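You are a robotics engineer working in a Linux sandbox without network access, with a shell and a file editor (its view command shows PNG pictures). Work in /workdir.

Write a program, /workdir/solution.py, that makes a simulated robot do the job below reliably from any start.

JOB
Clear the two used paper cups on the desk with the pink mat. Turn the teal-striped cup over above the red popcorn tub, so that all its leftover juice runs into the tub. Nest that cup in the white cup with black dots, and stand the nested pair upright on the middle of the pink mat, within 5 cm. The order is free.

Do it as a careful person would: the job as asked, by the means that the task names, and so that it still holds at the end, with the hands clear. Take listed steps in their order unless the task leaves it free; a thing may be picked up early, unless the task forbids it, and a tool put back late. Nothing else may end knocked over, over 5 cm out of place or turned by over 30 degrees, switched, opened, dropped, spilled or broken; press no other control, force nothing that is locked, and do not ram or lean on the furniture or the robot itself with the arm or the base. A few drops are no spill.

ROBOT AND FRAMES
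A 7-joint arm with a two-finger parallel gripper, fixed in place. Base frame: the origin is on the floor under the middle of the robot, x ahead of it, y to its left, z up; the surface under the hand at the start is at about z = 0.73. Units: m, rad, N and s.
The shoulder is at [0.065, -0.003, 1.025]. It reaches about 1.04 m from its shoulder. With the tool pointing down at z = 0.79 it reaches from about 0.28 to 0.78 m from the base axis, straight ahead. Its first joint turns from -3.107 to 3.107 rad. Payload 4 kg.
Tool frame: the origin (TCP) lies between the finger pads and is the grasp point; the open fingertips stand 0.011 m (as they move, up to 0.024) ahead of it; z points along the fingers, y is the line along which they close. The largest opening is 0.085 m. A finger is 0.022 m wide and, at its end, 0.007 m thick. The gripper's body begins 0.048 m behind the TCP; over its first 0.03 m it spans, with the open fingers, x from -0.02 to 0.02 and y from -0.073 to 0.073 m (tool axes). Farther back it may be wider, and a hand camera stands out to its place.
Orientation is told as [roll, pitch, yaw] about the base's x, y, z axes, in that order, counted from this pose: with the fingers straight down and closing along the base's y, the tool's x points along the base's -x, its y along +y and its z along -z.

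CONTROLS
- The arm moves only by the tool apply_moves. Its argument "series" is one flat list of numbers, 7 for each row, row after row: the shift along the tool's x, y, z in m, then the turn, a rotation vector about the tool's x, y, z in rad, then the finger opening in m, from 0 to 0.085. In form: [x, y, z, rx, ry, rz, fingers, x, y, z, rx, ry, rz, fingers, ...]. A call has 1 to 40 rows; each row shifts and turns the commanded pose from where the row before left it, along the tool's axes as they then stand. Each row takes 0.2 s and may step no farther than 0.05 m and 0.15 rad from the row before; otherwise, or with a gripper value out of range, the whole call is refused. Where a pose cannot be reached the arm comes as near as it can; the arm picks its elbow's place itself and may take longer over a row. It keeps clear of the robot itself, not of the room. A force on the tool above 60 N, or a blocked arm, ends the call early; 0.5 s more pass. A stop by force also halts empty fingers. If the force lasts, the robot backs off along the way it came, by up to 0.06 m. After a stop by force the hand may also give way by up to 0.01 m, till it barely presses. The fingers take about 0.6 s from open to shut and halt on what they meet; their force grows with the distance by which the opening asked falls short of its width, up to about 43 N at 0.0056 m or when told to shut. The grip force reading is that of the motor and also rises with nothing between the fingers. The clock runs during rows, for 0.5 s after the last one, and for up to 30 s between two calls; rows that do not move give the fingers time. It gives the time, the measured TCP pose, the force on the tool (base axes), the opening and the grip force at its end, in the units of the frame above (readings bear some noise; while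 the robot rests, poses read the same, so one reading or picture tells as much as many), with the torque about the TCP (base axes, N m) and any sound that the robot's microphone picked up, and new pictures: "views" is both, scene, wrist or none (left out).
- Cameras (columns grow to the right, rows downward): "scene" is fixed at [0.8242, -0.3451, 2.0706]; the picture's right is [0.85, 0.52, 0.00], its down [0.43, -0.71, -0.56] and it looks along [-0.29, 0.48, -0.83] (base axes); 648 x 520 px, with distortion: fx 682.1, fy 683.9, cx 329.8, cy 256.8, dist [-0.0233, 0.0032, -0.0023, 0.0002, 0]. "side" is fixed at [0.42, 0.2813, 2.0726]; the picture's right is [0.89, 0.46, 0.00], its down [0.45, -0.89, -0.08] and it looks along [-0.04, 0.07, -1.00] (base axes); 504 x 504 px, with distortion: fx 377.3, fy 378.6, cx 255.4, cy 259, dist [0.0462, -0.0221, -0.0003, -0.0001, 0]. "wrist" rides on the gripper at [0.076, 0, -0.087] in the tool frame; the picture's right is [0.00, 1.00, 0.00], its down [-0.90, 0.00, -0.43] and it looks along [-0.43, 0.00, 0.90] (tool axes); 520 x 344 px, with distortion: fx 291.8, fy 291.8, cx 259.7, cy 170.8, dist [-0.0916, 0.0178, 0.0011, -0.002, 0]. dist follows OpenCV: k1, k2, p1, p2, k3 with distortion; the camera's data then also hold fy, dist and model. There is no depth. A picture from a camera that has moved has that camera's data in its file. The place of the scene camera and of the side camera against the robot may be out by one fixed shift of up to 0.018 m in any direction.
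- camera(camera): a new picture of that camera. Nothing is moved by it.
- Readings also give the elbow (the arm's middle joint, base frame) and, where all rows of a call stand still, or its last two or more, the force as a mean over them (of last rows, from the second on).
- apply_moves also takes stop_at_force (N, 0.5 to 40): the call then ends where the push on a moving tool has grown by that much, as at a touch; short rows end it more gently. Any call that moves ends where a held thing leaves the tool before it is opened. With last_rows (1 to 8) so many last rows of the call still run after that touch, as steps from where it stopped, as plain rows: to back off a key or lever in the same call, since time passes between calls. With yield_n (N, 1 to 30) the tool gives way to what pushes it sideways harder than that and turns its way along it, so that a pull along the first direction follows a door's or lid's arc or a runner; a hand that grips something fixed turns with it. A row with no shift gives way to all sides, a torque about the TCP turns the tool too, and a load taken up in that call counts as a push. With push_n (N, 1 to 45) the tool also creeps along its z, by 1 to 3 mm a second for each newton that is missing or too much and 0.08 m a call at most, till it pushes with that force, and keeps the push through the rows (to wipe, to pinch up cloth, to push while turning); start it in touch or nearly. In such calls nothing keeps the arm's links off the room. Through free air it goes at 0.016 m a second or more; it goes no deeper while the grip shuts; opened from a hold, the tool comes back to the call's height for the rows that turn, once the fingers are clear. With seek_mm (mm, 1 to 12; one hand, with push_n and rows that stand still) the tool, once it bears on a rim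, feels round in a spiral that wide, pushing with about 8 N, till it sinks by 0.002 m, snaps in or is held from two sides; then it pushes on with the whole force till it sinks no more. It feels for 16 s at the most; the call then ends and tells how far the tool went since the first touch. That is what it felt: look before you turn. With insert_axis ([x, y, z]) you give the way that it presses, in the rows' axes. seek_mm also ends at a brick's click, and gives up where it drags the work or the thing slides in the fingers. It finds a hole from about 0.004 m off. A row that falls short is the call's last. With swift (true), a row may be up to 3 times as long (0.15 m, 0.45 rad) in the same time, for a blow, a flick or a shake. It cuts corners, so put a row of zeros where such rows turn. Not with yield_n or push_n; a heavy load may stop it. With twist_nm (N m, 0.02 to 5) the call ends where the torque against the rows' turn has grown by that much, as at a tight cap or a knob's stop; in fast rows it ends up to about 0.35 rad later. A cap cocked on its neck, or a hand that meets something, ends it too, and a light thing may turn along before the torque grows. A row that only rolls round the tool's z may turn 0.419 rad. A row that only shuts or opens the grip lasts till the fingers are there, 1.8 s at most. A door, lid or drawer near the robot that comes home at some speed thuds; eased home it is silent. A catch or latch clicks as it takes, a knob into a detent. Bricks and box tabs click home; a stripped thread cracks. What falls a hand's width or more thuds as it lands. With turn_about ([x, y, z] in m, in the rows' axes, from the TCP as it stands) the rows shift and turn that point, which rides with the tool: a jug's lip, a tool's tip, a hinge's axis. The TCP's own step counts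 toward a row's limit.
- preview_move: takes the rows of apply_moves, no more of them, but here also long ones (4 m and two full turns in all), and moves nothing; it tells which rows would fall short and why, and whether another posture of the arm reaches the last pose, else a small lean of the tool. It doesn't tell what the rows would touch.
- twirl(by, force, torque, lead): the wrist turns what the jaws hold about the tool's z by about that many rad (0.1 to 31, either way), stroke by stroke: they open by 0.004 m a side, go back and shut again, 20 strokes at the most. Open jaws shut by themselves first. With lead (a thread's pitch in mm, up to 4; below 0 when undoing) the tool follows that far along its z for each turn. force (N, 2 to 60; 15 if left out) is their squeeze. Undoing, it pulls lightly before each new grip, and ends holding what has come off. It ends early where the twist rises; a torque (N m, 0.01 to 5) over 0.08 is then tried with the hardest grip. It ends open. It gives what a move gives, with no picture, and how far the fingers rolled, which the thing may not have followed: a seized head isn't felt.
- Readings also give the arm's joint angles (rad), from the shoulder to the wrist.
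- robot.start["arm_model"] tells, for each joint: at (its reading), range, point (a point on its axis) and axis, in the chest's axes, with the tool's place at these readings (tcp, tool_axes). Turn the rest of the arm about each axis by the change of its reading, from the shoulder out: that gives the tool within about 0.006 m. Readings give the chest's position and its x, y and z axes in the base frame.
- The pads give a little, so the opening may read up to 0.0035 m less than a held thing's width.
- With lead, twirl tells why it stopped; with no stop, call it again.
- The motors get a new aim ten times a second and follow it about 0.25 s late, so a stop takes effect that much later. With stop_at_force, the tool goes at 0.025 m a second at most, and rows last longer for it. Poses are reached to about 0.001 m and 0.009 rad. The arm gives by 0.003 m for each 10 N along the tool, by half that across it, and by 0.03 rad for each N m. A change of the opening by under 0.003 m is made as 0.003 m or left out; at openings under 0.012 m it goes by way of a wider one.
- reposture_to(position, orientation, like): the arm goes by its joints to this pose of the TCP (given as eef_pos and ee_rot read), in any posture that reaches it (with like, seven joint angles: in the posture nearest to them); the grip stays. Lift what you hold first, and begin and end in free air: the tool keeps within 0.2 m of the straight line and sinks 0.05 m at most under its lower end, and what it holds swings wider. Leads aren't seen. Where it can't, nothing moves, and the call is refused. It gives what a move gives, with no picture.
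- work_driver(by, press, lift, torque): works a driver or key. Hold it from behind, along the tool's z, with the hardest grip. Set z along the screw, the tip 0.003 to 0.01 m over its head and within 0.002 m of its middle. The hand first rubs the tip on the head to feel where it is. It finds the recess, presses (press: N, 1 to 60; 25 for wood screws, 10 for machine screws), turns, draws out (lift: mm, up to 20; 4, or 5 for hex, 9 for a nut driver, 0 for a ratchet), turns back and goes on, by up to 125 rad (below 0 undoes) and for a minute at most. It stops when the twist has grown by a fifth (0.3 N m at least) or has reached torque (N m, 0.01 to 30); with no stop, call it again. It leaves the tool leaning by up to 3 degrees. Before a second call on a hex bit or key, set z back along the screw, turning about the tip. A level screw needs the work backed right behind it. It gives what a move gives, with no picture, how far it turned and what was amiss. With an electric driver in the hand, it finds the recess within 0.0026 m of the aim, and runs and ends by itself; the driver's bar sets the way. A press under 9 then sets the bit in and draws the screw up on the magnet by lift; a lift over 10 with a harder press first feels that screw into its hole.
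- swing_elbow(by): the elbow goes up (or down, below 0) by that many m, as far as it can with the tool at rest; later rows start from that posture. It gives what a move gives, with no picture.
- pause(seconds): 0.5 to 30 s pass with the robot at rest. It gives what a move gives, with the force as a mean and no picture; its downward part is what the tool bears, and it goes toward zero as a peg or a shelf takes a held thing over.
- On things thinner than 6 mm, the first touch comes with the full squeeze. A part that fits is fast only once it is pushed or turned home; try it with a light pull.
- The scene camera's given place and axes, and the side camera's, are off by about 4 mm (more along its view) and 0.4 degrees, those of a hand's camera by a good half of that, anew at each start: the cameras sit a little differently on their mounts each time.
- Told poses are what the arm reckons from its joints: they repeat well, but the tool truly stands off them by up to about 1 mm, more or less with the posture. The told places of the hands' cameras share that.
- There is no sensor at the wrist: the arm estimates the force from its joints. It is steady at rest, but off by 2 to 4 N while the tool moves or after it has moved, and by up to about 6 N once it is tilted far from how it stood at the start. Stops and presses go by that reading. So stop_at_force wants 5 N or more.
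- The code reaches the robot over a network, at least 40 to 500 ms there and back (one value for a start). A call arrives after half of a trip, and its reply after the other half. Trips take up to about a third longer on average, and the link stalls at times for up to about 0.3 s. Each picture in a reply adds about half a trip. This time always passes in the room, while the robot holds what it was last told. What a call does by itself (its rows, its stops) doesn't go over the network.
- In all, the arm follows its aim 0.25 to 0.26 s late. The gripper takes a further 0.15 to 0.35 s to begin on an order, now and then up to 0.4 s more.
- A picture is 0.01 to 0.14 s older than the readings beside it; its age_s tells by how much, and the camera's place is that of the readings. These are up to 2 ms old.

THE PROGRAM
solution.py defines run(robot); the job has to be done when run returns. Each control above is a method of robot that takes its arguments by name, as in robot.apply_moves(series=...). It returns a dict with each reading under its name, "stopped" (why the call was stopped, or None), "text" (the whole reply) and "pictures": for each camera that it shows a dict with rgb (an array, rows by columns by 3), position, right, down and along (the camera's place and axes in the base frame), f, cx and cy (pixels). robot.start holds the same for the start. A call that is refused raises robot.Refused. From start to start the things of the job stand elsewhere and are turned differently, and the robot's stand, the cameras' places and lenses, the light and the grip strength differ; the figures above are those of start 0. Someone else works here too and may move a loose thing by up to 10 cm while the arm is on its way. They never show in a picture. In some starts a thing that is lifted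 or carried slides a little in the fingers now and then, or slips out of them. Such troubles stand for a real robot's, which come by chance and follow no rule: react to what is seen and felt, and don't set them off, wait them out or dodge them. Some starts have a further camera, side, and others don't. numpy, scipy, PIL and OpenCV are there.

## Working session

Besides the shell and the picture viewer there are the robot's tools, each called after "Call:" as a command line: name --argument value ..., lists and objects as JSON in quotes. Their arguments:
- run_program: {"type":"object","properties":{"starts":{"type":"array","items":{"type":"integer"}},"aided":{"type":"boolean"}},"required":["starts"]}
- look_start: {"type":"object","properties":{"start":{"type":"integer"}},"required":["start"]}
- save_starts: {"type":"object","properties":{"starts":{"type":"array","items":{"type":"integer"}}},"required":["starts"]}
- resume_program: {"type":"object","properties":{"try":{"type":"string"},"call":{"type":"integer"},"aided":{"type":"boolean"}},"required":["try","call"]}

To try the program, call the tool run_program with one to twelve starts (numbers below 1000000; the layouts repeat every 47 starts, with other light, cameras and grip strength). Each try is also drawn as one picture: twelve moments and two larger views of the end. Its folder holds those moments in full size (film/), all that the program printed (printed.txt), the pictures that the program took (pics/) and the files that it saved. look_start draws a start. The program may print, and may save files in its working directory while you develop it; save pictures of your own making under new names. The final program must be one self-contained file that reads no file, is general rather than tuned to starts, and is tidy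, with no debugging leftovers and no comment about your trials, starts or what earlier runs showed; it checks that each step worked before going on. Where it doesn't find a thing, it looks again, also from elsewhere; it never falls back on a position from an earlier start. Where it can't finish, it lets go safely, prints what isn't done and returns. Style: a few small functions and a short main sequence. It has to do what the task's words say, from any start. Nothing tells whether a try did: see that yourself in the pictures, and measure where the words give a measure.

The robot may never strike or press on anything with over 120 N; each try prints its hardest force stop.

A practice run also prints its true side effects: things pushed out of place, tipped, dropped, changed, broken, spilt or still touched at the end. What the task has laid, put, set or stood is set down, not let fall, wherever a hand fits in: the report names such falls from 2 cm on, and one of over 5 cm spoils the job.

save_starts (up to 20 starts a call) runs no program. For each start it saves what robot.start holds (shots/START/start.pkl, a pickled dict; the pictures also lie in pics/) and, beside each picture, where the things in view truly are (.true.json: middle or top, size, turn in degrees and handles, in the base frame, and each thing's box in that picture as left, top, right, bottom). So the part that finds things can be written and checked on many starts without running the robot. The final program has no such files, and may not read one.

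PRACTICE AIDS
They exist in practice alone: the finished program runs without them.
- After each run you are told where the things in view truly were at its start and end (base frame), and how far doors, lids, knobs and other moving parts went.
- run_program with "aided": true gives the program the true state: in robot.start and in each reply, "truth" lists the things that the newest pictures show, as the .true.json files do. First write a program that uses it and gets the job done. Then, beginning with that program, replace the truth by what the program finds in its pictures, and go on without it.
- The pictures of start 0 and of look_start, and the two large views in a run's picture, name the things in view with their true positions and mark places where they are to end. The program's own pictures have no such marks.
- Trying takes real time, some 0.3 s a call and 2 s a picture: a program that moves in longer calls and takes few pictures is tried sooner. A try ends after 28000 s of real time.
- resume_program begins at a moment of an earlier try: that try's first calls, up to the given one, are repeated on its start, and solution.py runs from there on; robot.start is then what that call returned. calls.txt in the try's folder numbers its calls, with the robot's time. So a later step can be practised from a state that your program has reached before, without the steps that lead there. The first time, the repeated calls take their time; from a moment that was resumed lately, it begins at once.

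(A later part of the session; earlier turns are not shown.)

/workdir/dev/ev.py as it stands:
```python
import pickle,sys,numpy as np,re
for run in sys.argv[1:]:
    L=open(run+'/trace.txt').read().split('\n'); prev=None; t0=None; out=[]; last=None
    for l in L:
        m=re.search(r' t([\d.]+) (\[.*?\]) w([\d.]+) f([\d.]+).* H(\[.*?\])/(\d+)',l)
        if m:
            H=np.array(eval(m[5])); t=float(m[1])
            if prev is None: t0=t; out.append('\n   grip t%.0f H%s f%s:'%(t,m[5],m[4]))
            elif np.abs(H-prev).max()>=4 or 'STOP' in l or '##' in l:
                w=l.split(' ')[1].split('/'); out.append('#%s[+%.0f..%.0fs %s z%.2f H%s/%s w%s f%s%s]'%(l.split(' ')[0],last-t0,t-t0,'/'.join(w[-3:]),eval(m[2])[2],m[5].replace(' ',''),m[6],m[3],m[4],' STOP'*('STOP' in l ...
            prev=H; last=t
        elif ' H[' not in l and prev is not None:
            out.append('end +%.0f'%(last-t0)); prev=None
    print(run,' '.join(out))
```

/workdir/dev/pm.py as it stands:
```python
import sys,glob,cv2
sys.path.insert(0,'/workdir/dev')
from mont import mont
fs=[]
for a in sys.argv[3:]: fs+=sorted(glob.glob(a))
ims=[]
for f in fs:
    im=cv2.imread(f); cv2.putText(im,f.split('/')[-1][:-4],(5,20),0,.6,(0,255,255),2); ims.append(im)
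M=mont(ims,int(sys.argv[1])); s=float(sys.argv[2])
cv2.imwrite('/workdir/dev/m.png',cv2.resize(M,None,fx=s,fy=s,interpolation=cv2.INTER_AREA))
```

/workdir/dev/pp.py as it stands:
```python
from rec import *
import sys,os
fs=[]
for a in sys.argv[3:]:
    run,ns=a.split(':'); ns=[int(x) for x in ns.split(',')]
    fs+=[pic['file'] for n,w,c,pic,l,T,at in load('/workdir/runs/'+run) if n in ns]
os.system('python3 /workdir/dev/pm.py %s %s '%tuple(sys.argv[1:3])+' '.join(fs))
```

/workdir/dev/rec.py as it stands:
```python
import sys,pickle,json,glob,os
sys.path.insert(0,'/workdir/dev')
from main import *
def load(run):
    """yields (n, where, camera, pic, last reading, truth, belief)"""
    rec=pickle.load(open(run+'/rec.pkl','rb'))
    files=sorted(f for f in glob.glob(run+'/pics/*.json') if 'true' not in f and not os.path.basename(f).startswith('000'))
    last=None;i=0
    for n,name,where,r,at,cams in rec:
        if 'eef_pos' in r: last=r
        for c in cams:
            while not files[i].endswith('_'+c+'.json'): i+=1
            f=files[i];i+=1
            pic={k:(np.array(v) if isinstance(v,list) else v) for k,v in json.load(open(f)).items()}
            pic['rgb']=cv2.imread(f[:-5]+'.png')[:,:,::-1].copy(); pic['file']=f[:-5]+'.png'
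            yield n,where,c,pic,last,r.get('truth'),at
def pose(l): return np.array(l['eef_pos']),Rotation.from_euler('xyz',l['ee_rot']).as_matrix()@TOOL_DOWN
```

View /workdir/runs/020_start0/film.png

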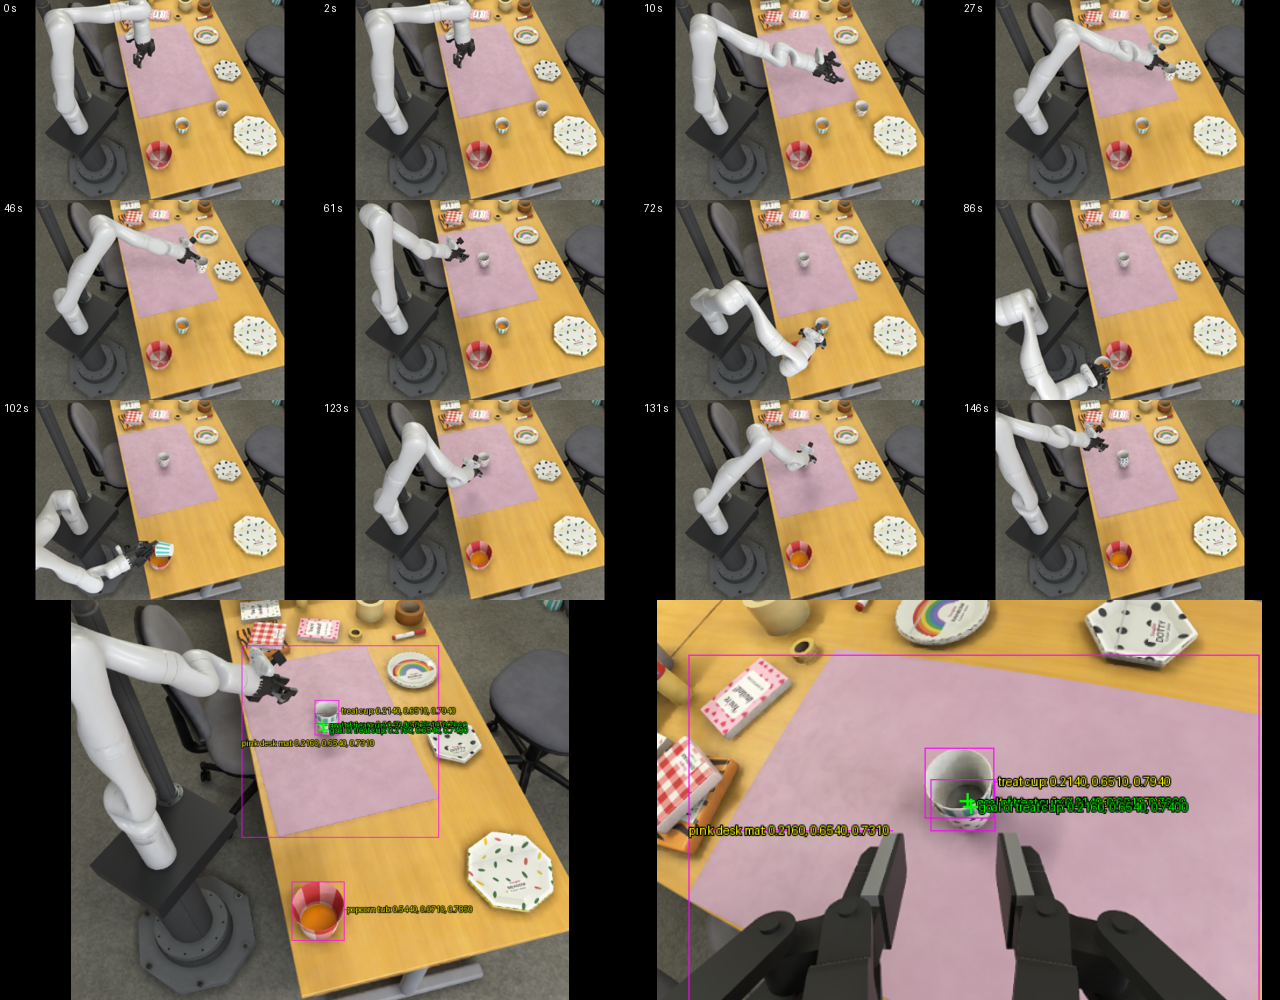

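```bash
cd /workdir && python3 dev/ev.py runs/010_start* runs/011_start3 runs/012_start0 runs/013_start1 runs/014_start* | cut -c1-700; cut -d'|' -f1 runs/020_start0/trace.txt | cut -c1-170 | sed -n 14,88p
```

```text
runs/010_start0 
   grip t25 H[7, -1, -20] f6.6: end +10 
   grip t66 H[5, 0, -19] f7.6: end +52
runs/010_start1 
   grip t31 H[2, -1, -20] f8.2: end +11 
   grip t68 H[2, -1, -20] f6.1: #70[+43..45s nest/travel/follow z0.88 H[6,-1,-10]/18 w66.5 f2.9 STOP] end +53
runs/010_start2 
   grip t35 H[5, 1, -20] f5.3: end +11 
   grip t71 H[5, 1, -20] f4.4: end +43
runs/010_start3 
   grip t24 H[7, 0, -19] f4.8: end +11
14 centre_dotted/centre/pick/fingers 4 t20.4 [0.659, 0.528, 0.809] w6.1 f41.2 Fz2 T:t[0.553, 0.295, 0.765]/0 p[0.544, 0.071, 0.785]/0 t[0.694, 0.509, 0.767]/3 
15 centre_dotted/centre/pick/fingers 1 t21.3 [0.66, 0.528, 0.809] w6.1 f40.6 Fz2 
16 centre_dotted/centre/pick/follow 2 t22.5 [0.66, 0.527, 0.823] w6.1 f40.9 Fz2 H[1, -1, 2]/3 
17 centre_dotted/centre/pick/follow/call wrist H[1, -1, 1]/3
18 centre_dotted/centre/set_down/travel/rise/follow 6 t24.6 [0.661, 0.528, 0.96] w6.1 f40.9 Fz0 H[0, -2, 2]/3 
19 centre_dotted/centre/set_down/travel/swing 0 t27.2 [0.514, 0.605, 0.96] w6.1 f41.6 Fz2 H[0, -2, 2]/3 
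20 centre_dotted/centre/set_down/travel/swing 0 t28.9 [0.501, 0.61, 0.96] w6.1 f40.9 Fz4 H[1, -1, 2]/3 
21 centre_dotted/centre/set_down/travel/swing 0 t31.6 [0.489, 0.614, 0.96] w6.1 f40.9 Fz2 H[0, -1, 2]/3 
22 centre_dotted/centre/set_down/travel/swing 0 t35.2 [0.476, 0.618, 0.959] w6.1 f40.8 Fz2 H[0, -1, 3]/3 
23 centre_dotted/centre/set_down/travel/swing 0 t40.9 [0.463, 0.623, 0.96] w6.1 f40.8 Fz4 H[0, -1, 2]/4 
24 centre_dotted/centre/set_down/travel/swing 0 t46.3 [0.45, 0.626, 0.96] w6.1 f40.6 Fz3 H[0, -2, 2]/4 
25 centre_dotted/centre/set_down/travel/swing 0 t48.1 [0.174, 0.646, 0.96] w6.1 f40.7 Fz1 H[1, -2, 2]/4 
26 centre_dotted/centre/set_down/travel/follow 1 t48.9 [0.176, 0.647, 0.96] w6.1 f41.1 Fz2 H[0, -1, 2]/3 
27 centre_dotted/centre/set_down/follow 5 t50.5 [0.174, 0.647, 0.832] w6.1 f40.8 Fz3 H[0, -1, 3]/4 
28 centre_dotted/centre/set_down/follow 3 t51.8 [0.175, 0.646, 0.813] w6.1 f40.8 Fz3 H[0, -2, 3]/4 
29 centre_dotted/centre/set_down/let_go/fingers 4 t53.6 [0.174, 0.646, 0.814] w35.8 f0.1 Fz3 T:t[0.553, 0.295, 0.765]/0 p[0.544, 0.071, 0.785]/0 t[0.213, 0.656, 0.768]/0 
30 centre_dotted/centre/set_down/let_go/fingers 1 t54.5 [0.174, 0.646, 0.814] w35.8 f0.0 Fz3 
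31 centre_dotted/centre/set_down/let_go/follow 3 t55.7 [0.175, 0.647, 0.854] w35.8 f0.0 Fz2 
32 centre_dotted/centre/approach/travel/rise/follow 5 t57.5 [0.175, 0.647, 0.962] w35.8 f0.2 Fz2 
33 centre_dotted/centre/approach/travel/swing 0 t60.0 [0.181, 0.495, 0.96] w35.8 f0.1 Fz4 
34 centre_dotted/centre/approach/travel/follow 1 t60.9 [0.181, 0.496, 0.96] w35.8 f0.0 Fz4 
35 centre_dotted/centre/approach/look/picture wrist
36 centre_dotted/centre/approach/look/picture scene
37 empty_and_nest/approach/travel/swing 0 t67.4 [0.321, 0.521, 0.96] w35.8 f0.0 Fz2 
38 empty_and_nest/approach/travel/swing 0 t71.5 [0.59, 0.155, 0.96] w35.8 f0.0 Fz2 
39 empty_and_nest/approach/travel/follow 1 t72.3 [0.59, 0.155, 0.96] w35.8 f0.0 Fz2 
40 empty_and_nest/approach/look/picture wrist
41 empty_and_nest/approach/look/picture scene
42 empty_and_nest/pick/follow 5 t75.1 [0.59, 0.227, 0.848] w35.8 f0.1 Fz2 
43 empty_and_nest/pick/picture wrist
44 empty_and_nest/pick/picture wrist
45 empty_and_nest/pick/follow 5 t77.3 [0.59, 0.287, 0.808] w35.8 f0.1 Fz4 
46 empty_and_nest/pick/fingers 4 t79.4 [0.59, 0.286, 0.809] w5.8 f40.3 Fz4 T:t[0.553, 0.295, 0.767]/4 p[0.544, 0.071, 0.785]/0 t[0.213, 0.656, 0.768]/0 
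47 empty_and_nest/pick/fingers 1 t80.2 [0.59, 0.286, 0.809] w5.8 f40.5 Fz4 
48 empty_and_nest/pick/follow 2 t81.3 [0.59, 0.287, 0.824] w5.8 f40.7 Fz0 H[-1, 1, 2]/4 
49 empty_and_nest/pick/follow/call wrist H[-1, 1, 2]/4
50 empty_and_nest/pour/approach/travel/rise/follow 6 t83.5 [0.59, 0.286, 0.959] w5.8 f41.1 Fz-1 H[-1, 1, 2]/4 
51 empty_and_nest/pour/approach/travel/swing 0 t86.0 [0.568, -0.074, 0.968] w5.8 f40.3 Fz3 H[-1, 1, 2]/4 
52 empty_and_nest/pour/approach/travel/swing 0 t87.3 [0.533, -0.139, 0.969] w5.8 f41.4 Fz4 H[-1, 1, 2]/4 
53 empty_and_nest/pour/approach/travel/follow 1 t88.1 [0.534, -0.139, 0.969] w5.8 f40.5 Fz3 H[0, 2, 2]/4 
54 empty_and_nest/pour/approach/look/picture wrist H[0, 2, 2]/4
55 empty_and_nest/pour/approach/look/picture scene H[0, 2, 2]/4
56 empty_and_nest/pour/follow 8 t91.7 [0.614, 0.017, 0.938] w5.8 f40.5 Fz2 H[0, 1, 3]/4 
57 empty_and_nest/pour/picture wrist H[0, 1, 3]/4
58 empty_and_nest/pour/follow 4 t93.4 [0.62, 0.041, 0.954] w5.8 f40.9 Fz3 H[0, 1, 2]/13 
59 empty_and_nest/pour/picture wrist H[0, 1, 2]/13
60 empty_and_nest/pour/follow 4 t95.1 [0.612, 0.058, 0.96] w5.8 f40.6 Fz0 H[-1, 1, 2]/30 
61 empty_and_nest/pour/picture wrist H[-1, 1, 2]/30
62 empty_and_nest/pour/follow 30 t102.1 [0.523, 0.063, 0.928] w5.8 f40.4 Fz2 H[0, 2, 2]/105 
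63 empty_and_nest/pour/picture wrist H[-1, 1, 2]/105
64 empty_and_nest/pour/follow 23 t107.5 [0.494, 0.049, 0.997] w5.8 f40.8 Fz-0 H[0, 1, 2]/154 
65 empty_and_nest/pour/picture wrist H[0, 1, 2]/154
66 empty_and_nest/pour/follow 35 t115.4 [0.614, 0.017, 0.938] w5.8 f40.2 Fz3 H[0, 1, 3]/4 
67 empty_and_nest/pour/picture wrist H[0, 1, 3]/4
68 empty_and_nest/nest/approach/travel/rise/follow 2 t116.7 [0.614, 0.017, 0.961] w5.8 f41.1 Fz0 H[0, 1, 2]/4 
69 empty_and_nest/nest/approach/travel/swing 0 t119.3 [0.468, 0.348, 0.96] w5.8 f40.6 Fz3 H[0, 2, 3]/4 
70 empty_and_nest/nest/approach/travel/swing 0 t121.3 [0.269, 0.472, 0.96] w5.8 f40.7 Fz1 H[-1, 1, 3]/5 
71 empty_and_nest/nest/approach/travel/follow 3 t122.5 [0.27, 0.472, 0.9] w5.8 f40.4 Fz1 H[-1, 2, 2]/4 
72 empty_and_nest/nest/approach/look/picture wrist H[-1, 2, 2]/4
73 empty_and_nest/nest/approach/look/picture scene H[-2, 2, 2]/4
74 empty_and_nest/nest/picture wrist H[-2, 2, 2]/4
75 empty_and_nest/nest/follow 6 t126.0 [0.257, 0.647, 0.9] w5.8 f40.8 Fz3 H[-1, 1, 3]/4 
76 empty_and_nest/nest/picture wrist H[-1, 1, 3]/4
77 empty_and_nest/nest/follow 9 t128.8 [0.259, 0.646, 0.848] w5.8 f40.5 Fz11 H[-2, 5, 8]/13 
78 empty_and_nest/nest/follow/call wrist H[-2, 5, 8]/13
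79 empty_and_nest/nest/let_go/fingers 4 t131.4 [0.26, 0.647, 0.847] w35.8 f0.0 Fz2 T:t[0.214, 0.651, 0.794]/0 p[0.544, 0.071, 0.785]/0 t[0.214, 0.651, 0.768]/0 
80 empty_and_nest/nest/let_go/fingers 1 t132.2 [0.26, 0.647, 0.847] w35.8 f0.0 Fz2 
81 empty_and_nest/nest/let_go/follow 3 t133.4 [0.258, 0.643, 0.879] w35.8 f0.1 Fz1 
82 empty_and_nest/approach/travel/rise/follow 4 t135.0 [0.258, 0.644, 0.96] w35.8 f0.0 Fz4 
83 empty_and_nest/approach/travel/swing 0 t139.8 [0.193, 0.558, 0.96] w35.8 f0.2 Fz1 
84 empty_and_nest/approach/travel/swing 0 t142.5 [0.182, 0.496, 0.96] w35.8 f0.0 Fz2 
85 empty_and_nest/approach/travel/follow 1 t143.3 [0.182, 0.495, 0.959] w35.8 f0.0 Fz3 
86 empty_and_nest/approach/look/picture wrist
87 empty_and_nest/approach/look/picture scene
88 centre_pair/follow 2 t146.0 [0.181, 0.496, 1.04] w35.8 f0.1 Fz1 Traceback (most recent call last):
  File "/workdir/dev/ev.py", line 3, in <module>
    L=open(run+'/trace.txt').read().split('\n'); prev=None; t0=None; out=[]; last=None
      ~~~~^^^^^^^^^^^^^^^^^^
FileNotFoundError: [Errno 2] No such file or directory: 'runs/011_start3/trace.txt'
```

```bash
cd /workdir && sed -n 300,322p dev/main.py; ls shots | head -30; ls shots/0 shots/0/pics; cat shots/0/pics/*scene.true.json | head -60; python3 - <<'E'
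import cv2,numpy as np,glob
ims=[cv2.resize(cv2.imread(glob.glob(f'/workdir/shots/{i}/pics/*scene.png')[0]),(389,312)) for i in range(20)]
cv2.imwrite('/workdir/dev/m.png',np.vstack([np.hstack(ims[i*5:i*5+5]) for i in range(4)]))
E
```

```text
        return {**pic, "position": pic["position"] - np.median(self.offsets) * np.asarray(pic["right"])}

    def fingers(self, opening):
        """Sets the opening and gives the fingers time until their readings are steady."""
        self.opening = opening
        for rows in (4, 1, 2, 2, 2):
            before = self.reading["width"]
            self.reading = self.robot.apply_moves(series=[0, 0, 0, 0, 0, 0, opening] * rows)
            if rows < 4 and abs(self.reading["width"] - before) < 0.0007 and not self.reading["stopped"]:
                return

    def gripping(self):
        return self.reading["width"] > 0.002 and self.reading["finger_force"] > 1

    def check_grip(self):
        if self.held and (self.reading["stopped"] or not self.gripping()):
            self.fingers(self.opening)
            if not self.gripping():
                self.held = None
                raise Trouble("the cup slipped out of the fingers")

    def follow(self, way, step=0.045, angle=0.13):
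        """Goes through the poses in straight steps; raises Trouble if stopped, or if a held cup is lost."""
0
1
10
11
12
13
14
15
16
17
18
19
2
3
4
5
6
7
8
9
shots/0:
pics
start.pkl

shots/0/pics:
000_scene.json
000_scene.png
000_scene.true.json
000_side.json
000_side.png
000_side.true.json
000_wrist.json
000_wrist.png
000_wrist.true.json
{"time_s": 0.0, "things": [{"name": "treat cup", "centre": [0.553, 0.295, 0.765], "size": [0.076, 0.074, 0.07], "yaw": 139.0, "tilt": 0, "foot_top_z": [0.73, 0.8], "box": [364, 305, 400, 348]}, {"name": "popcorn tub", "centre": [0.544, 0.071, 0.785], "size": [0.13, 0.127, 0.11], "yaw": 32.0, "tilt": 0, "foot_top_z": [0.73, 0.84], "box": [287, 366, 355, 442]}, {"name": "treat cup", "centre": [0.693, 0.51, 0.765], "size": [0.076, 0.074, 0.07], "yaw": 59.0, "tilt": 0, "foot_top_z": [0.73, 0.8], "box": [468, 261, 504, 303]}, {"name": "pink desk mat", "centre": [0.216, 0.654, 0.731], "size": [0.5, 0.72, 0.003], "yaw": 47.0, "tilt": 0, "foot_top_z": [0.73, 0.733], "box": [213, 59, 478, 308]}]}
```

View /workdir/dev/m.png

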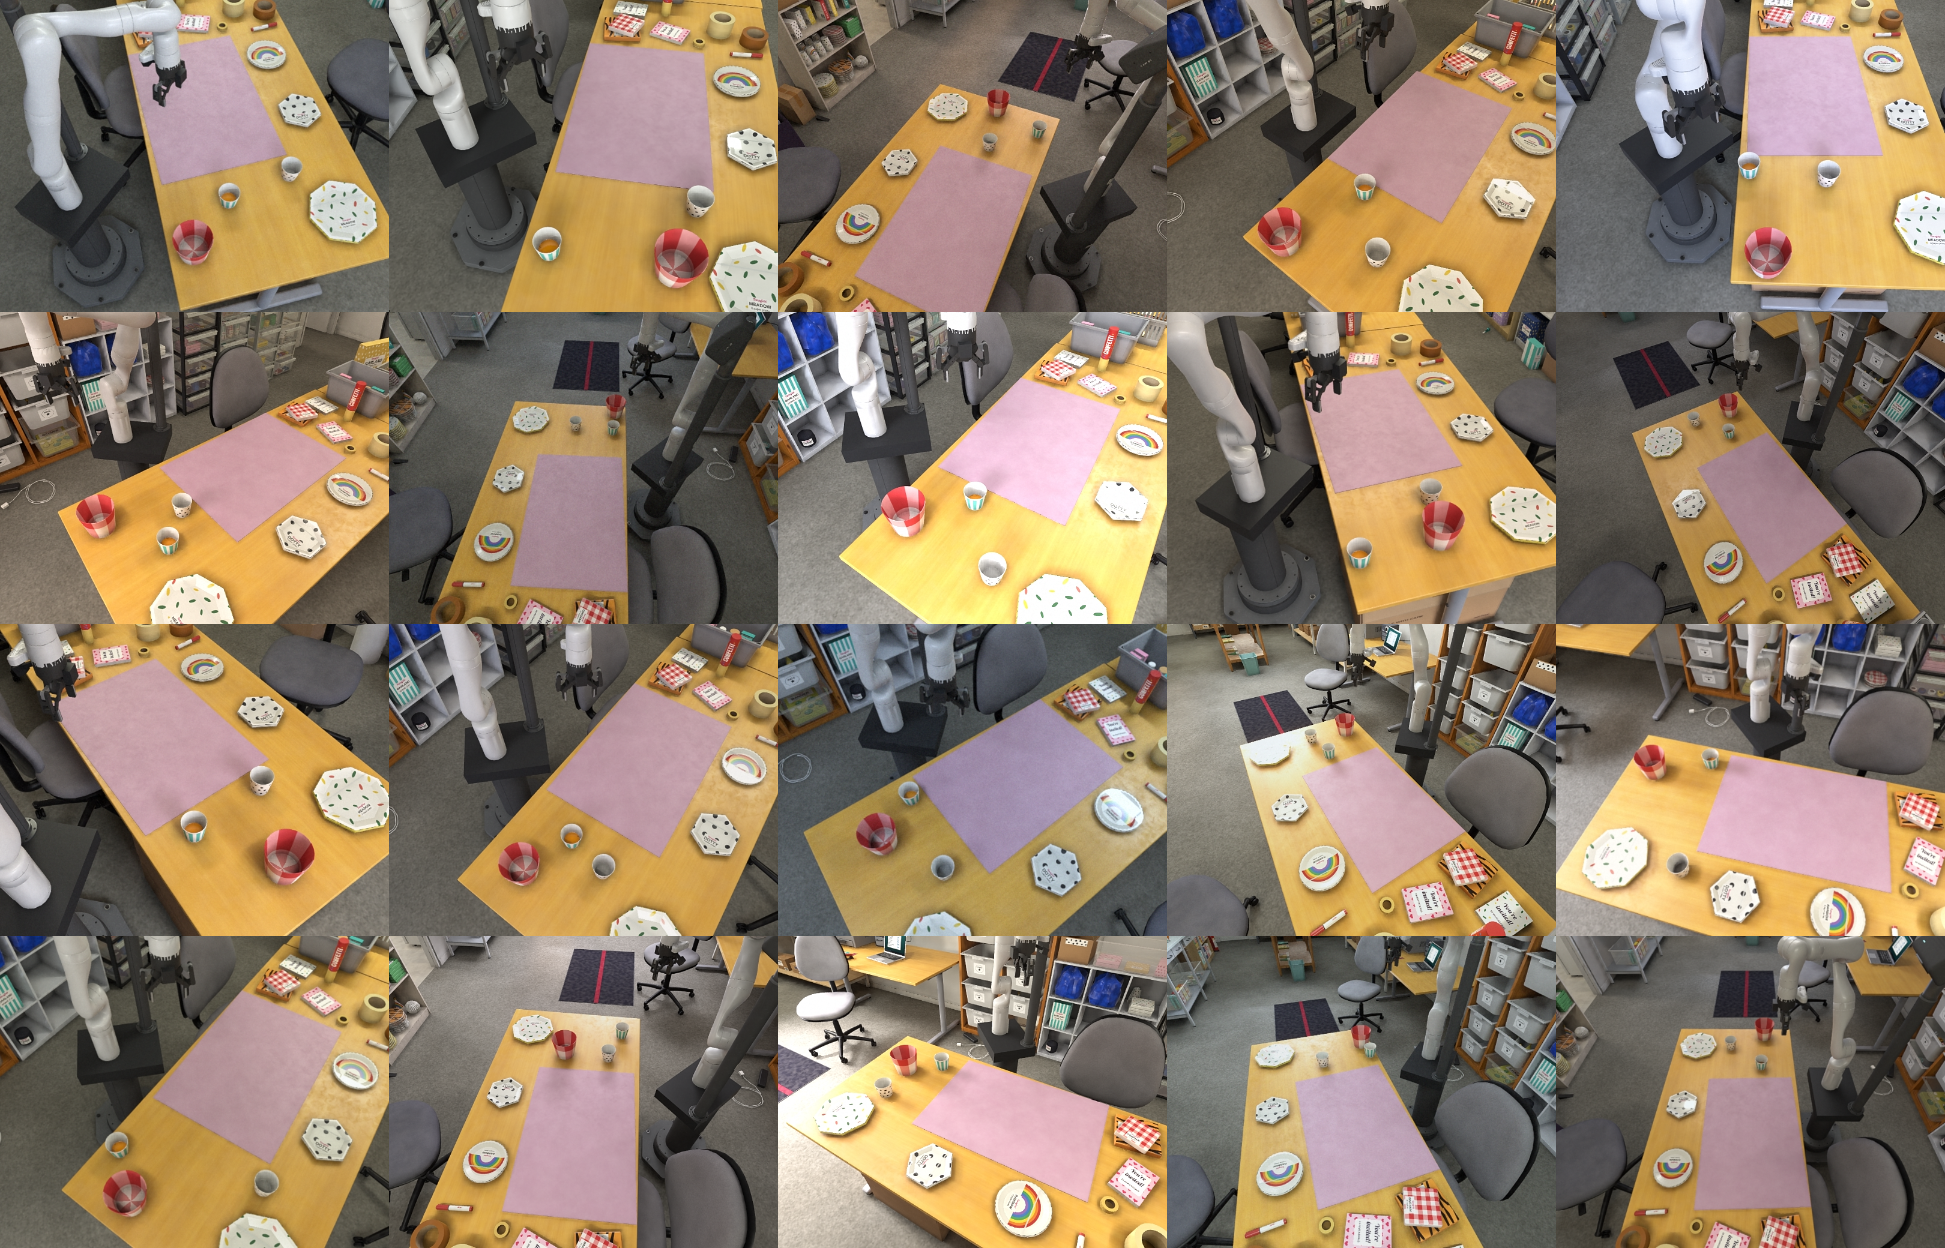

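```bash
cd /workdir && python3 dev/ev.py runs/013_start1 runs/014_start* | cut -c1-600; cat runs/01[5-9]_start10/printed.txt | cut -c1-100 | head -70; awk -F'|' '{print substr($1,1,60), $2}' runs/020_start0/trace.txt | grep ' q' | cut -c1-150 | sed -n 8,60p
```

```text
gripped t23.1 [-1, 0, -20] 0 w68.0 f5.9 
up t25.1 [-2, 2, -18] 4 w67.6 f4.7 
move0 t31.4 [-10, 39, -180] 82 w65.9 f0.1 
gripped t24.2 [0, -1, -34] 1 w70.5 f5.0 
up t26.0 [-1, -1, -35] 1 w70.5 f3.3 
move0 t28.3 [-1, -1, -35] 1 w70.5 f3.4 
move1 t31.1 [0, -1, -35] 1 w69.9 f3.4 
move2 t34.0 [-1, -2, -36] 2 w69.9 f3.4 
move3 t36.9 [0, -3, -37] 5 w69.9 f3.1 
move4 t39.1 [-74, -32, -180] 82 w69.2 f0.1 STOP
gripped t30.8 [0, 36, -39] 0 w5.1 f41.5 
the arm did not get there (None)
gripped t31.7 [0, 36, -38] 0 w5.1 f40.8 
up t34.4 [0, 36, -39] 0 w5.1 f41.2 
move0 t34.4 [0, 36, -39] 0 w5.1 f41.2 
move1 t34.4 [0, 36, -39] 0 w5.1 f41.2 
move2 t34.4 [0, 36, -39] 0 w5.1 f41.2 
move3 t34.4 [0, 36, -39] 0 w5.1 f41.2 
move4 t34.4 [0, 36, -39] 0 w5.1 f41.2 
move5 t34.4 [0, 36, -39] 0 w5.1 f41.2 
move6 t34.4 [0, 36, -39] 0 w5.1 f41.2 
move7 t34.4 [0, 36, -39] 0 w5.1 f41.2 
move8 t34.4 [0, 36, -39] 0 w5.1 f41.2 
move9 t34.4 [0, 36, -39] 0 w5.1 f41.2 
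move10 t34.4 [0, 36, -39] 0 w5.1 f41.2 
move11 t34.4 [0, 36, -39] 0 w5.1 f41.2 
move12 t34.4 [0, 36, -39] 0 w5.1 f41.2 
move13 t34.4 [0, 36, -39] 0 w5.1 f41.2 
gripped t31.7 [0, 35, -39] 1 w4.7 f40.7 
up t34.5 [0, 36, -39] 1 w4.7 f41.1 
move0 t37.3 [0, 36, -39] 1 w4.7 f41.0 
move1 t40.1 [0, 36, -39] 1 w4.7 f40.8 
move2 t42.9 [0, 35, -39] 1 w4.7 f40.8 
move3 t45.7 [0, 36, -40] 0 w4.7 f40.8 
move4 t48.6 [0, 36, -39] 1 w4.7 f40.5 
move5 t51.5 [0, 36, -39] 1 w4.7 f41.0 
move6 t54.3 [0, 36, -39] 1 w4.7 f40.6 
move7 t57.1 [0, 36, -39] 1 w4.7 f40.6 
move8 t59.9 [0, 36, -40] 1 w4.7 f40.5 
move9 t62.8 [0, 36, -39] 1 w4.7 f40.9 
move10 t65.6 [3, 9, -168] 25 w0.0 f32.9 
16 centre_dotted/centre/pick/follow 2 t22.5 [0.66, 0.527, 0. q[0.7, 1.0, -0.0, 1.4, -0.0, -0.2, 0.2] el[0.33, 0.23, 1.25]
18 centre_dotted/centre/set_down/travel/rise/follow 6 t24.6  q[0.7, 0.8, 0.0, 1.4, -0.0, 0.1, 0.2] el[0.28, 0.19, 1.32]
19 centre_dotted/centre/set_down/travel/swing 0 t27.2 [0.514 q[0.9, 0.7, -0.0, 1.5, -0.5, 0.0, 0.7] el[0.23, 0.21, 1.35]
20 centre_dotted/centre/set_down/travel/swing 0 t28.9 [0.501 q[0.9, 0.7, -0.0, 1.6, -0.5, 0.0, 0.7] el[0.23, 0.21, 1.35]
21 centre_dotted/centre/set_down/travel/swing 0 t31.6 [0.489 q[0.9, 0.7, -0.0, 1.6, -0.5, 0.0, 0.7] el[0.22, 0.21, 1.35]
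22 centre_dotted/centre/set_down/travel/swing 0 t35.2 [0.476 q[1.0, 0.7, -0.0, 1.6, -0.4, 0.0, 0.7] el[0.22, 0.21, 1.35]
23 centre_dotted/centre/set_down/travel/swing 0 t40.9 [0.463 q[1.0, 0.7, -0.0, 1.6, -0.4, -0.0, 0.7] el[0.21, 0.21, 1.36]
24 centre_dotted/centre/set_down/travel/swing 0 t46.3 [0.45, q[1.0, 0.7, -0.0, 1.6, 0.3, -0.0, -0.1] el[0.21, 0.21, 1.36]
25 centre_dotted/centre/set_down/travel/swing 0 t48.1 [0.174 q[1.4, 0.5, -0.0, 1.9, 0.3, -0.2, -0.1] el[0.11, 0.2, 1.39]
26 centre_dotted/centre/set_down/travel/follow 1 t48.9 [0.17 q[1.3, 0.5, -0.1, 1.9, 0.3, -0.1, -0.1] el[0.12, 0.2, 1.39]
27 centre_dotted/centre/set_down/follow 5 t50.5 [0.174, 0.64 q[1.5, 0.8, 0.1, 2.0, 0.2, -0.5, -0.0] el[0.1, 0.3, 1.32]
28 centre_dotted/centre/set_down/follow 3 t51.8 [0.175, 0.64 q[1.5, 0.8, 0.1, 2.0, 0.2, -0.6, -0.0] el[0.1, 0.31, 1.3]
29 centre_dotted/centre/set_down/let_go/fingers 4 t53.6 [0.1 q[1.5, 0.8, 0.1, 2.0, 0.2, -0.6, -0.0] el[0.1, 0.31, 1.31]
30 centre_dotted/centre/set_down/let_go/fingers 1 t54.5 [0.1 q[1.5, 0.8, 0.1, 2.0, 0.2, -0.6, -0.0] el[0.1, 0.31, 1.31]
31 centre_dotted/centre/set_down/let_go/follow 3 t55.7 [0.17 q[1.4, 0.7, 0.1, 2.0, 0.3, -0.5, -0.0] el[0.1, 0.28, 1.33]
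32 centre_dotted/centre/approach/travel/rise/follow 5 t57.5  q[1.3, 0.5, -0.0, 1.9, 0.3, -0.2, -0.1] el[0.11, 0.2, 1.39]
33 centre_dotted/centre/approach/travel/swing 0 t60.0 [0.181 q[1.4, 0.3, -0.0, 2.3, -0.2, -0.4, -0.0] el[0.09, 0.11, 1.43]
34 centre_dotted/centre/approach/travel/follow 1 t60.9 [0.18 q[1.4, 0.3, -0.0, 2.3, -0.2, -0.4, -0.0] el[0.09, 0.11, 1.43]
37 empty_and_nest/approach/travel/swing 0 t67.4 [0.321, 0.52 q[0.9, 0.4, -0.1, 2.1, 1.1, -0.4, -0.9] el[0.18, 0.13, 1.41]
38 empty_and_nest/approach/travel/swing 0 t71.5 [0.59, 0.155 q[-0.1, 0.8, 0.0, 1.3, 2.3, -1.4, -1.2] el[0.35, -0.04, 1.32]
39 empty_and_nest/approach/travel/follow 1 t72.3 [0.59, 0.15 q[-0.1, 0.8, 0.0, 1.3, 2.3, -1.4, -1.2] el[0.36, -0.04, 1.32]
42 empty_and_nest/pick/follow 5 t75.1 [0.59, 0.227, 0.848] w q[-0.0, 0.9, -0.0, 1.4, 2.2, -1.2, -1.0] el[0.4, -0.02, 1.27]
45 empty_and_nest/pick/follow 5 t77.3 [0.59, 0.287, 0.808] w q[0.1, 1.0, -0.0, 1.4, 2.1, -1.1, -1.0] el[0.42, 0.02, 1.25]
46 empty_and_nest/pick/fingers 4 t79.4 [0.59, 0.286, 0.809]  q[0.1, 1.0, -0.0, 1.4, 2.1, -1.1, -1.0] el[0.42, 0.02, 1.25]
47 empty_and_nest/pick/fingers 1 t80.2 [0.59, 0.286, 0.809]  q[0.1, 1.0, -0.0, 1.4, 2.1, -1.1, -1.0] el[0.42, 0.02, 1.25]
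48 empty_and_nest/pick/follow 2 t81.3 [0.59, 0.287, 0.824] w q[0.1, 1.0, -0.0, 1.4, 2.1, -1.1, -1.1] el[0.41, 0.02, 1.26]
50 empty_and_nest/pour/approach/travel/rise/follow 6 t83.5 [ q[0.1, 0.8, -0.0, 1.4, 2.2, -1.2, -1.3] el[0.36, 0.02, 1.32]
51 empty_and_nest/pour/approach/travel/swing 0 t86.0 [0.568, q[-0.6, 0.7, 0.0, 1.5, 2.3, -1.4, -1.1] el[0.28, -0.16, 1.34]
52 empty_and_nest/pour/approach/travel/swing 0 t87.3 [0.533, q[-0.7, 0.7, 0.0, 1.5, 2.3, -1.4, -1.1] el[0.26, -0.18, 1.35]
53 empty_and_nest/pour/approach/travel/follow 1 t88.1 [0.534 q[-0.7, 0.7, 0.0, 1.5, 2.3, -1.4, -1.1] el[0.26, -0.18, 1.35]
56 empty_and_nest/pour/follow 8 t91.7 [0.614, 0.017, 0.938]  q[-0.4, 0.7, -0.1, 1.6, 2.2, -1.1, -1.2] el[0.3, -0.12, 1.35]
58 empty_and_nest/pour/follow 4 t93.4 [0.62, 0.041, 0.954] w q[-0.5, 0.7, -0.1, 1.6, 2.1, -1.1, -0.8] el[0.3, -0.12, 1.35]
60 empty_and_nest/pour/follow 4 t95.1 [0.612, 0.058, 0.96] w q[-0.6, 0.7, -0.2, 1.7, 2.1, -1.1, -0.4] el[0.29, -0.15, 1.34]
62 empty_and_nest/pour/follow 30 t102.1 [0.523, 0.063, 0.928 q[-1.0, 1.1, -0.6, 2.0, 2.0, -1.1, 1.6] el[0.26, -0.31, 1.22]
64 empty_and_nest/pour/follow 23 t107.5 [0.494, 0.049, 0.997 q[-1.2, 1.3, -0.8, 2.0, 2.1, -1.1, 2.6] el[0.21, -0.38, 1.13]
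66 empty_and_nest/pour/follow 35 t115.4 [0.614, 0.017, 0.938 q[-0.4, 0.7, -0.0, 1.6, 2.2, -1.1, -1.2] el[0.3, -0.12, 1.35]
68 empty_and_nest/nest/approach/travel/rise/follow 2 t116.7  q[-0.4, 0.7, -0.0, 1.6, 2.2, -1.2, -1.2] el[0.29, -0.11, 1.36]
69 empty_and_nest/nest/approach/travel/swing 0 t119.3 [0.468 q[0.3, 0.5, -0.0, 1.9, 1.9, -0.9, -1.1] el[0.26, 0.05, 1.39]
70 empty_and_nest/nest/approach/travel/swing 0 t121.3 [0.269 q[0.7, 0.4, -0.0, 2.1, 1.7, -0.7, -1.1] el[0.19, 0.11, 1.41]
71 empty_and_nest/nest/approach/travel/follow 3 t122.5 [0.27 q[0.7, 0.6, -0.1, 2.1, 1.5, -0.7, -0.8] el[0.24, 0.14, 1.38]
75 empty_and_nest/nest/follow 6 t126.0 [0.257, 0.647, 0.9] w q[1.0, 0.7, -0.1, 1.7, 1.6, -0.5, -1.2] el[0.23, 0.23, 1.34]
77 empty_and_nest/nest/follow 9 t128.8 [0.259, 0.646, 0.848] q[0.9, 0.8, -0.1, 1.7, 1.4, -0.5, -0.9] el[0.25, 0.25, 1.3]
79 empty_and_nest/nest/let_go/fingers 4 t131.4 [0.26, 0.647, q[0.9, 0.8, -0.1, 1.7, 1.4, -0.5, -0.9] el[0.25, 0.25, 1.3]
80 empty_and_nest/nest/let_go/fingers 1 t132.2 [0.26, 0.647, q[0.9, 0.8, -0.1, 1.7, 1.4, -0.5, -0.9] el[0.25, 0.25, 1.3]
81 empty_and_nest/nest/let_go/follow 3 t133.4 [0.258, 0.643, q[0.9, 0.8, -0.1, 1.7, 1.5, -0.5, -1.1] el[0.24, 0.23, 1.33]
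82 empty_and_nest/approach/travel/rise/follow 4 t135.0 [0.25 q[1.0, 0.6, -0.1, 1.7, 1.8, -0.6, -1.5] el[0.2, 0.2, 1.37]
83 empty_and_nest/approach/travel/swing 0 t139.8 [0.193, 0.5 q[1.2, 0.4, -0.0, 2.2, 0.4, -0.3, -0.5] el[0.12, 0.15, 1.41]
84 empty_and_nest/approach/travel/swing 0 t142.5 [0.182, 0.4 q[1.4, 0.3, -0.0, 2.3, -0.2, -0.4, -0.0] el[0.09, 0.11, 1.43]
85 empty_and_nest/approach/travel/follow 1 t143.3 [0.182, 0. q[1.3, 0.3, -0.0, 2.3, -0.2, -0.4, -0.1] el[0.09, 0.11, 1.43]
88 centre_pair/follow 2 t146.0 [0.181, 0.496, 1.04] w35.8 f0 q[1.7, 0.1, 0.4, 2.2, -0.5, -0.0, 0.2] el[0.06, 0.04, 1.44]Traceback (most recent call last):
  File "/workdir/dev/ev.py", line 3, in <module>
    L=open(run+'/trace.txt').read().split('\n'); prev=None; t0=None; out=[]; last=None
      ~~~~^^^^^^^^^^^^^^^^^^
FileNotFoundError: [Errno 2] No such file or directory: 'runs/013_start1/trace.txt'
```

```bash
cd /workdir && python3 dev/ev.py runs/014_start* | cut -c1-520; cat dev/t7.py
```

```text
runs/014_start10 
   grip t24 H[1, 0, -20] f5.7: #19[+2..5s set_down/travel/swing z0.95 H[45,70,-184]/82 w65.9 f0.1 STOP] #21[+5..7s check_grip/squeeze/fingers z0.95 H[165,150,-183]/82 w65.9 f0.0] #23[+7..9s check_grip/squeeze/fingers z0.95 H[186,154,-185]/82 w63.3 f0.0] end +13
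runs/014_start11 
   grip t30 H[0, 1, -20] f5.6: end +11 
   grip t73 H[-1, 1, -20] f5.9: end +56
runs/014_start12 
   grip t21 H[1, 1, -20] f6.0: end +12 
   grip t57 H[1, 1, -20] f6.2: end +42
runs/014_start13 
   grip t33 H[0, 0, -19] f5.1: end +16 
   grip t70 H[-1, 0, -21] f6.1: #72[+60..62s sight_dotted/travel/swing z0.95 H[-42,-37,-186]/82 w65.9 f0.0 STOP] end +68
runs/014_start14 
   grip t24 H[4, -1, -19] f5.7: end +13 
   grip t62 H[4, 1, -19] f5.3: #53[+32..35s sight_dotted/travel/swing z0.94 H[4,0,-14]/4 w67.7 f3.9 STOP] #56[+37..39s sight_dotted/travel/swing z0.94 H[8,1,-8]/14 w66.8 f1.5 STOP] end +54 
   grip t136 H[2, 0, -20] f4.3: end +13
runs/014_start3 
   grip t41 H[7, -1, -20] f4.4: end +17 
   grip t74 H[0, 0, -19] f5.1: end +7 
   grip t101 H[3, 0, -20] f5.4: #103[+47..50s empty_and_nest/nest/follow z0.83 H[6,0,-2]/18 w65.9 f0.7 STOP] end +54
runs/014_start4 
   grip t70 H[3, 0, -19] f5.6: end +10 
   grip t104 H[3, 0, -20] f5.4: end +50 
   grip t170 H[3, 0, -20] f5.8: end +10
runs/014_start5 
   grip t33 H[-1, 0, -20] f6.5: end +11 
   grip t68 H[-1, -1, -20] f6.3: #69[+67..69s sight_dotted/travel/swing z0.94 H[-48,17,-183]/82 w65.7 f0.1 STOP] #71[+69..71s check_grip/squeeze/fingers z0.94 H[-36,31,-183]/82 w65.7 f0.0] end +76
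runs/014_start6 
   grip t29 H[-1, 1, -20] f6.3: end +12 
   grip t74 H[-1, 0, -20] f5.0: end +62
runs/014_start7 
   grip t21 H[-1, 0, -20] f6.3: end +11 
   grip t62 H[-1, 0, -20] f6.0: end +69 
   grip t153 H[0, 0, -18] f5.5: end +11
runs/014_start8 
   grip t22 H[1, 2, -19] f4.7: end +16 
   grip t62 H[1, 1, -20] f6.0: #55[+23..31s empty_and_nest/pour/follow z0.92 H[2,2,-20]/0 w68.0 f6.6] #59[+32..35s sight_dotted/travel/swing z0.94 H[4,1,-16]/3 w67.6 f3.7] end +43
runs/014_start9 
   grip t28 H[0, 0, -18] f5.9: end +11 
   grip t68 H[1, 0, -20] f5.1: #57[+32..40s empty_and_nest/pour/follow z0.92 H[3,4,-18]/9 w68.3 f4.1] #62[+44..45s sight_dotted/travel/swing z0.94 H[-51,-19,-180]/82 w66.3 f0.1 STOP] end +50
import sys,pickle,json,time
sys.path.insert(0,'/workdir/dev')
from main import *
class R_: pass
def ex(way):
    q=np.array([joints(p,R) for p,R in way]); return np.maximum(JOINT_LOW-q,q-JOINT_HIGH).max()
for side in SIDES:
  p,R=pinch(np.zeros(3),0.,side); print(np.round(p,4),np.allclose(R,facing(bearing(R[:,2]),np.arcsin(-R[2,2]),-np.arctan2(R[2,1],R[2,0]))))
  print([(round(float(np.degrees(np.arccos(min(1,held_cup(R,side)[1][2]))))),round(float(np.degrees(bearing(held_cup(R,side)[1])))),round(1000*p[2])) for p,R in pour_way(np.zeros(3),0.,side)[1::3]+pour_way(np.zeros(3),0.,side)[-1:]])
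for s in range(20):
    d=pickle.load(open(f'/workdir/shots/{s}/start.pkl','rb'))
    r=R_(); r.start=d; r.camera=lambda camera:{'pictures':d['pictures']}
    arm=Arm(r); desk=Desk(arm); desk.survey()
    o='%2d'%s
    def rep(name,way_to,rim,sides,but):
        global o
        t=time.time(); k=desk.plan(way_to,rim,sides,but); t=time.time()-t; way=way_to(rim,*k)
        o+=' | %s h%4d%+d ex%5.2f gap%3d'%(name,np.degrees(k[0]),k[1],ex(way),min(999,1000*clearance(way,desk.obstacles(but)))); return k[1:]
    sd=rep('dot',pick_way,desk.at['dotted'],SIDES,'dotted')
    desk.at['dotted']=desk.standing('dotted',desk.middle())
    rep('set',pick_way,desk.at['dotted'],sd,'dotted')
    sd=rep('pour',rough_pour_way,desk.at['tub'],SIDES,'tub')
    rep('teal',pick_way,desk.at['teal'],sd,'teal')
    desk.at['teal']=None
    rep('nest',nest_way,desk.at['dotted'],sd,'dotted')
    print(o)
```

```bash
cd /workdir/dev && python3 pp.py 3 1 020_start0:17,43,49,54,57,59,61,63,65,67,72,76,78,86 && python3 - <<'E'
import pickle,numpy as np
d=pickle.load(open('/workdir/shots/0/start.pkl','rb'))
print(d['arm_model'])
E
```

```text
{'at': [1.00775, 0.26965, 0.00192, 1.39626, -0.00052, 1.47585, 2.13576], 'range': [[-3.05433, 3.05433], [-2.19911, 2.19911], [-3.05433, 3.05433], [0.03491, 2.53073], [-3.05433, 3.05433], [-2.04204, 2.04204], [-3.05433, 3.05433]], 'point': [[0.06, 0.0, -0.1284], [0.0645, -0.0029, 0.0], [0.0999, 0.0411, 0.2028], [0.1244, 0.0919, 0.4055], [0.2301, 0.2706, 0.3857], [0.2864, 0.3598, 0.3757], [0.2862, 0.3598, 0.2082]], 'axis': [[0.0, 0.0, 1.0], [-0.8456, 0.5338, 0.0], [-0.1422, -0.2253, -0.9639], [-0.8446, 0.5354, -0.0005], [-0.533, -0.8408, 0.0951], [-0.8446, 0.5354, -0.0001], [0.0001, 0.0002, 1.0]], 'slides': [False, False, False, False, False, False, False], 'tcp': [0.2862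, 0.3598, 0.0662], 'tool_axes': [[-1.0, 0.0001, 0.0001], [0.0001, 1.0, -0.0002], [-0.0001, -0.0002, -1.0]]}
```

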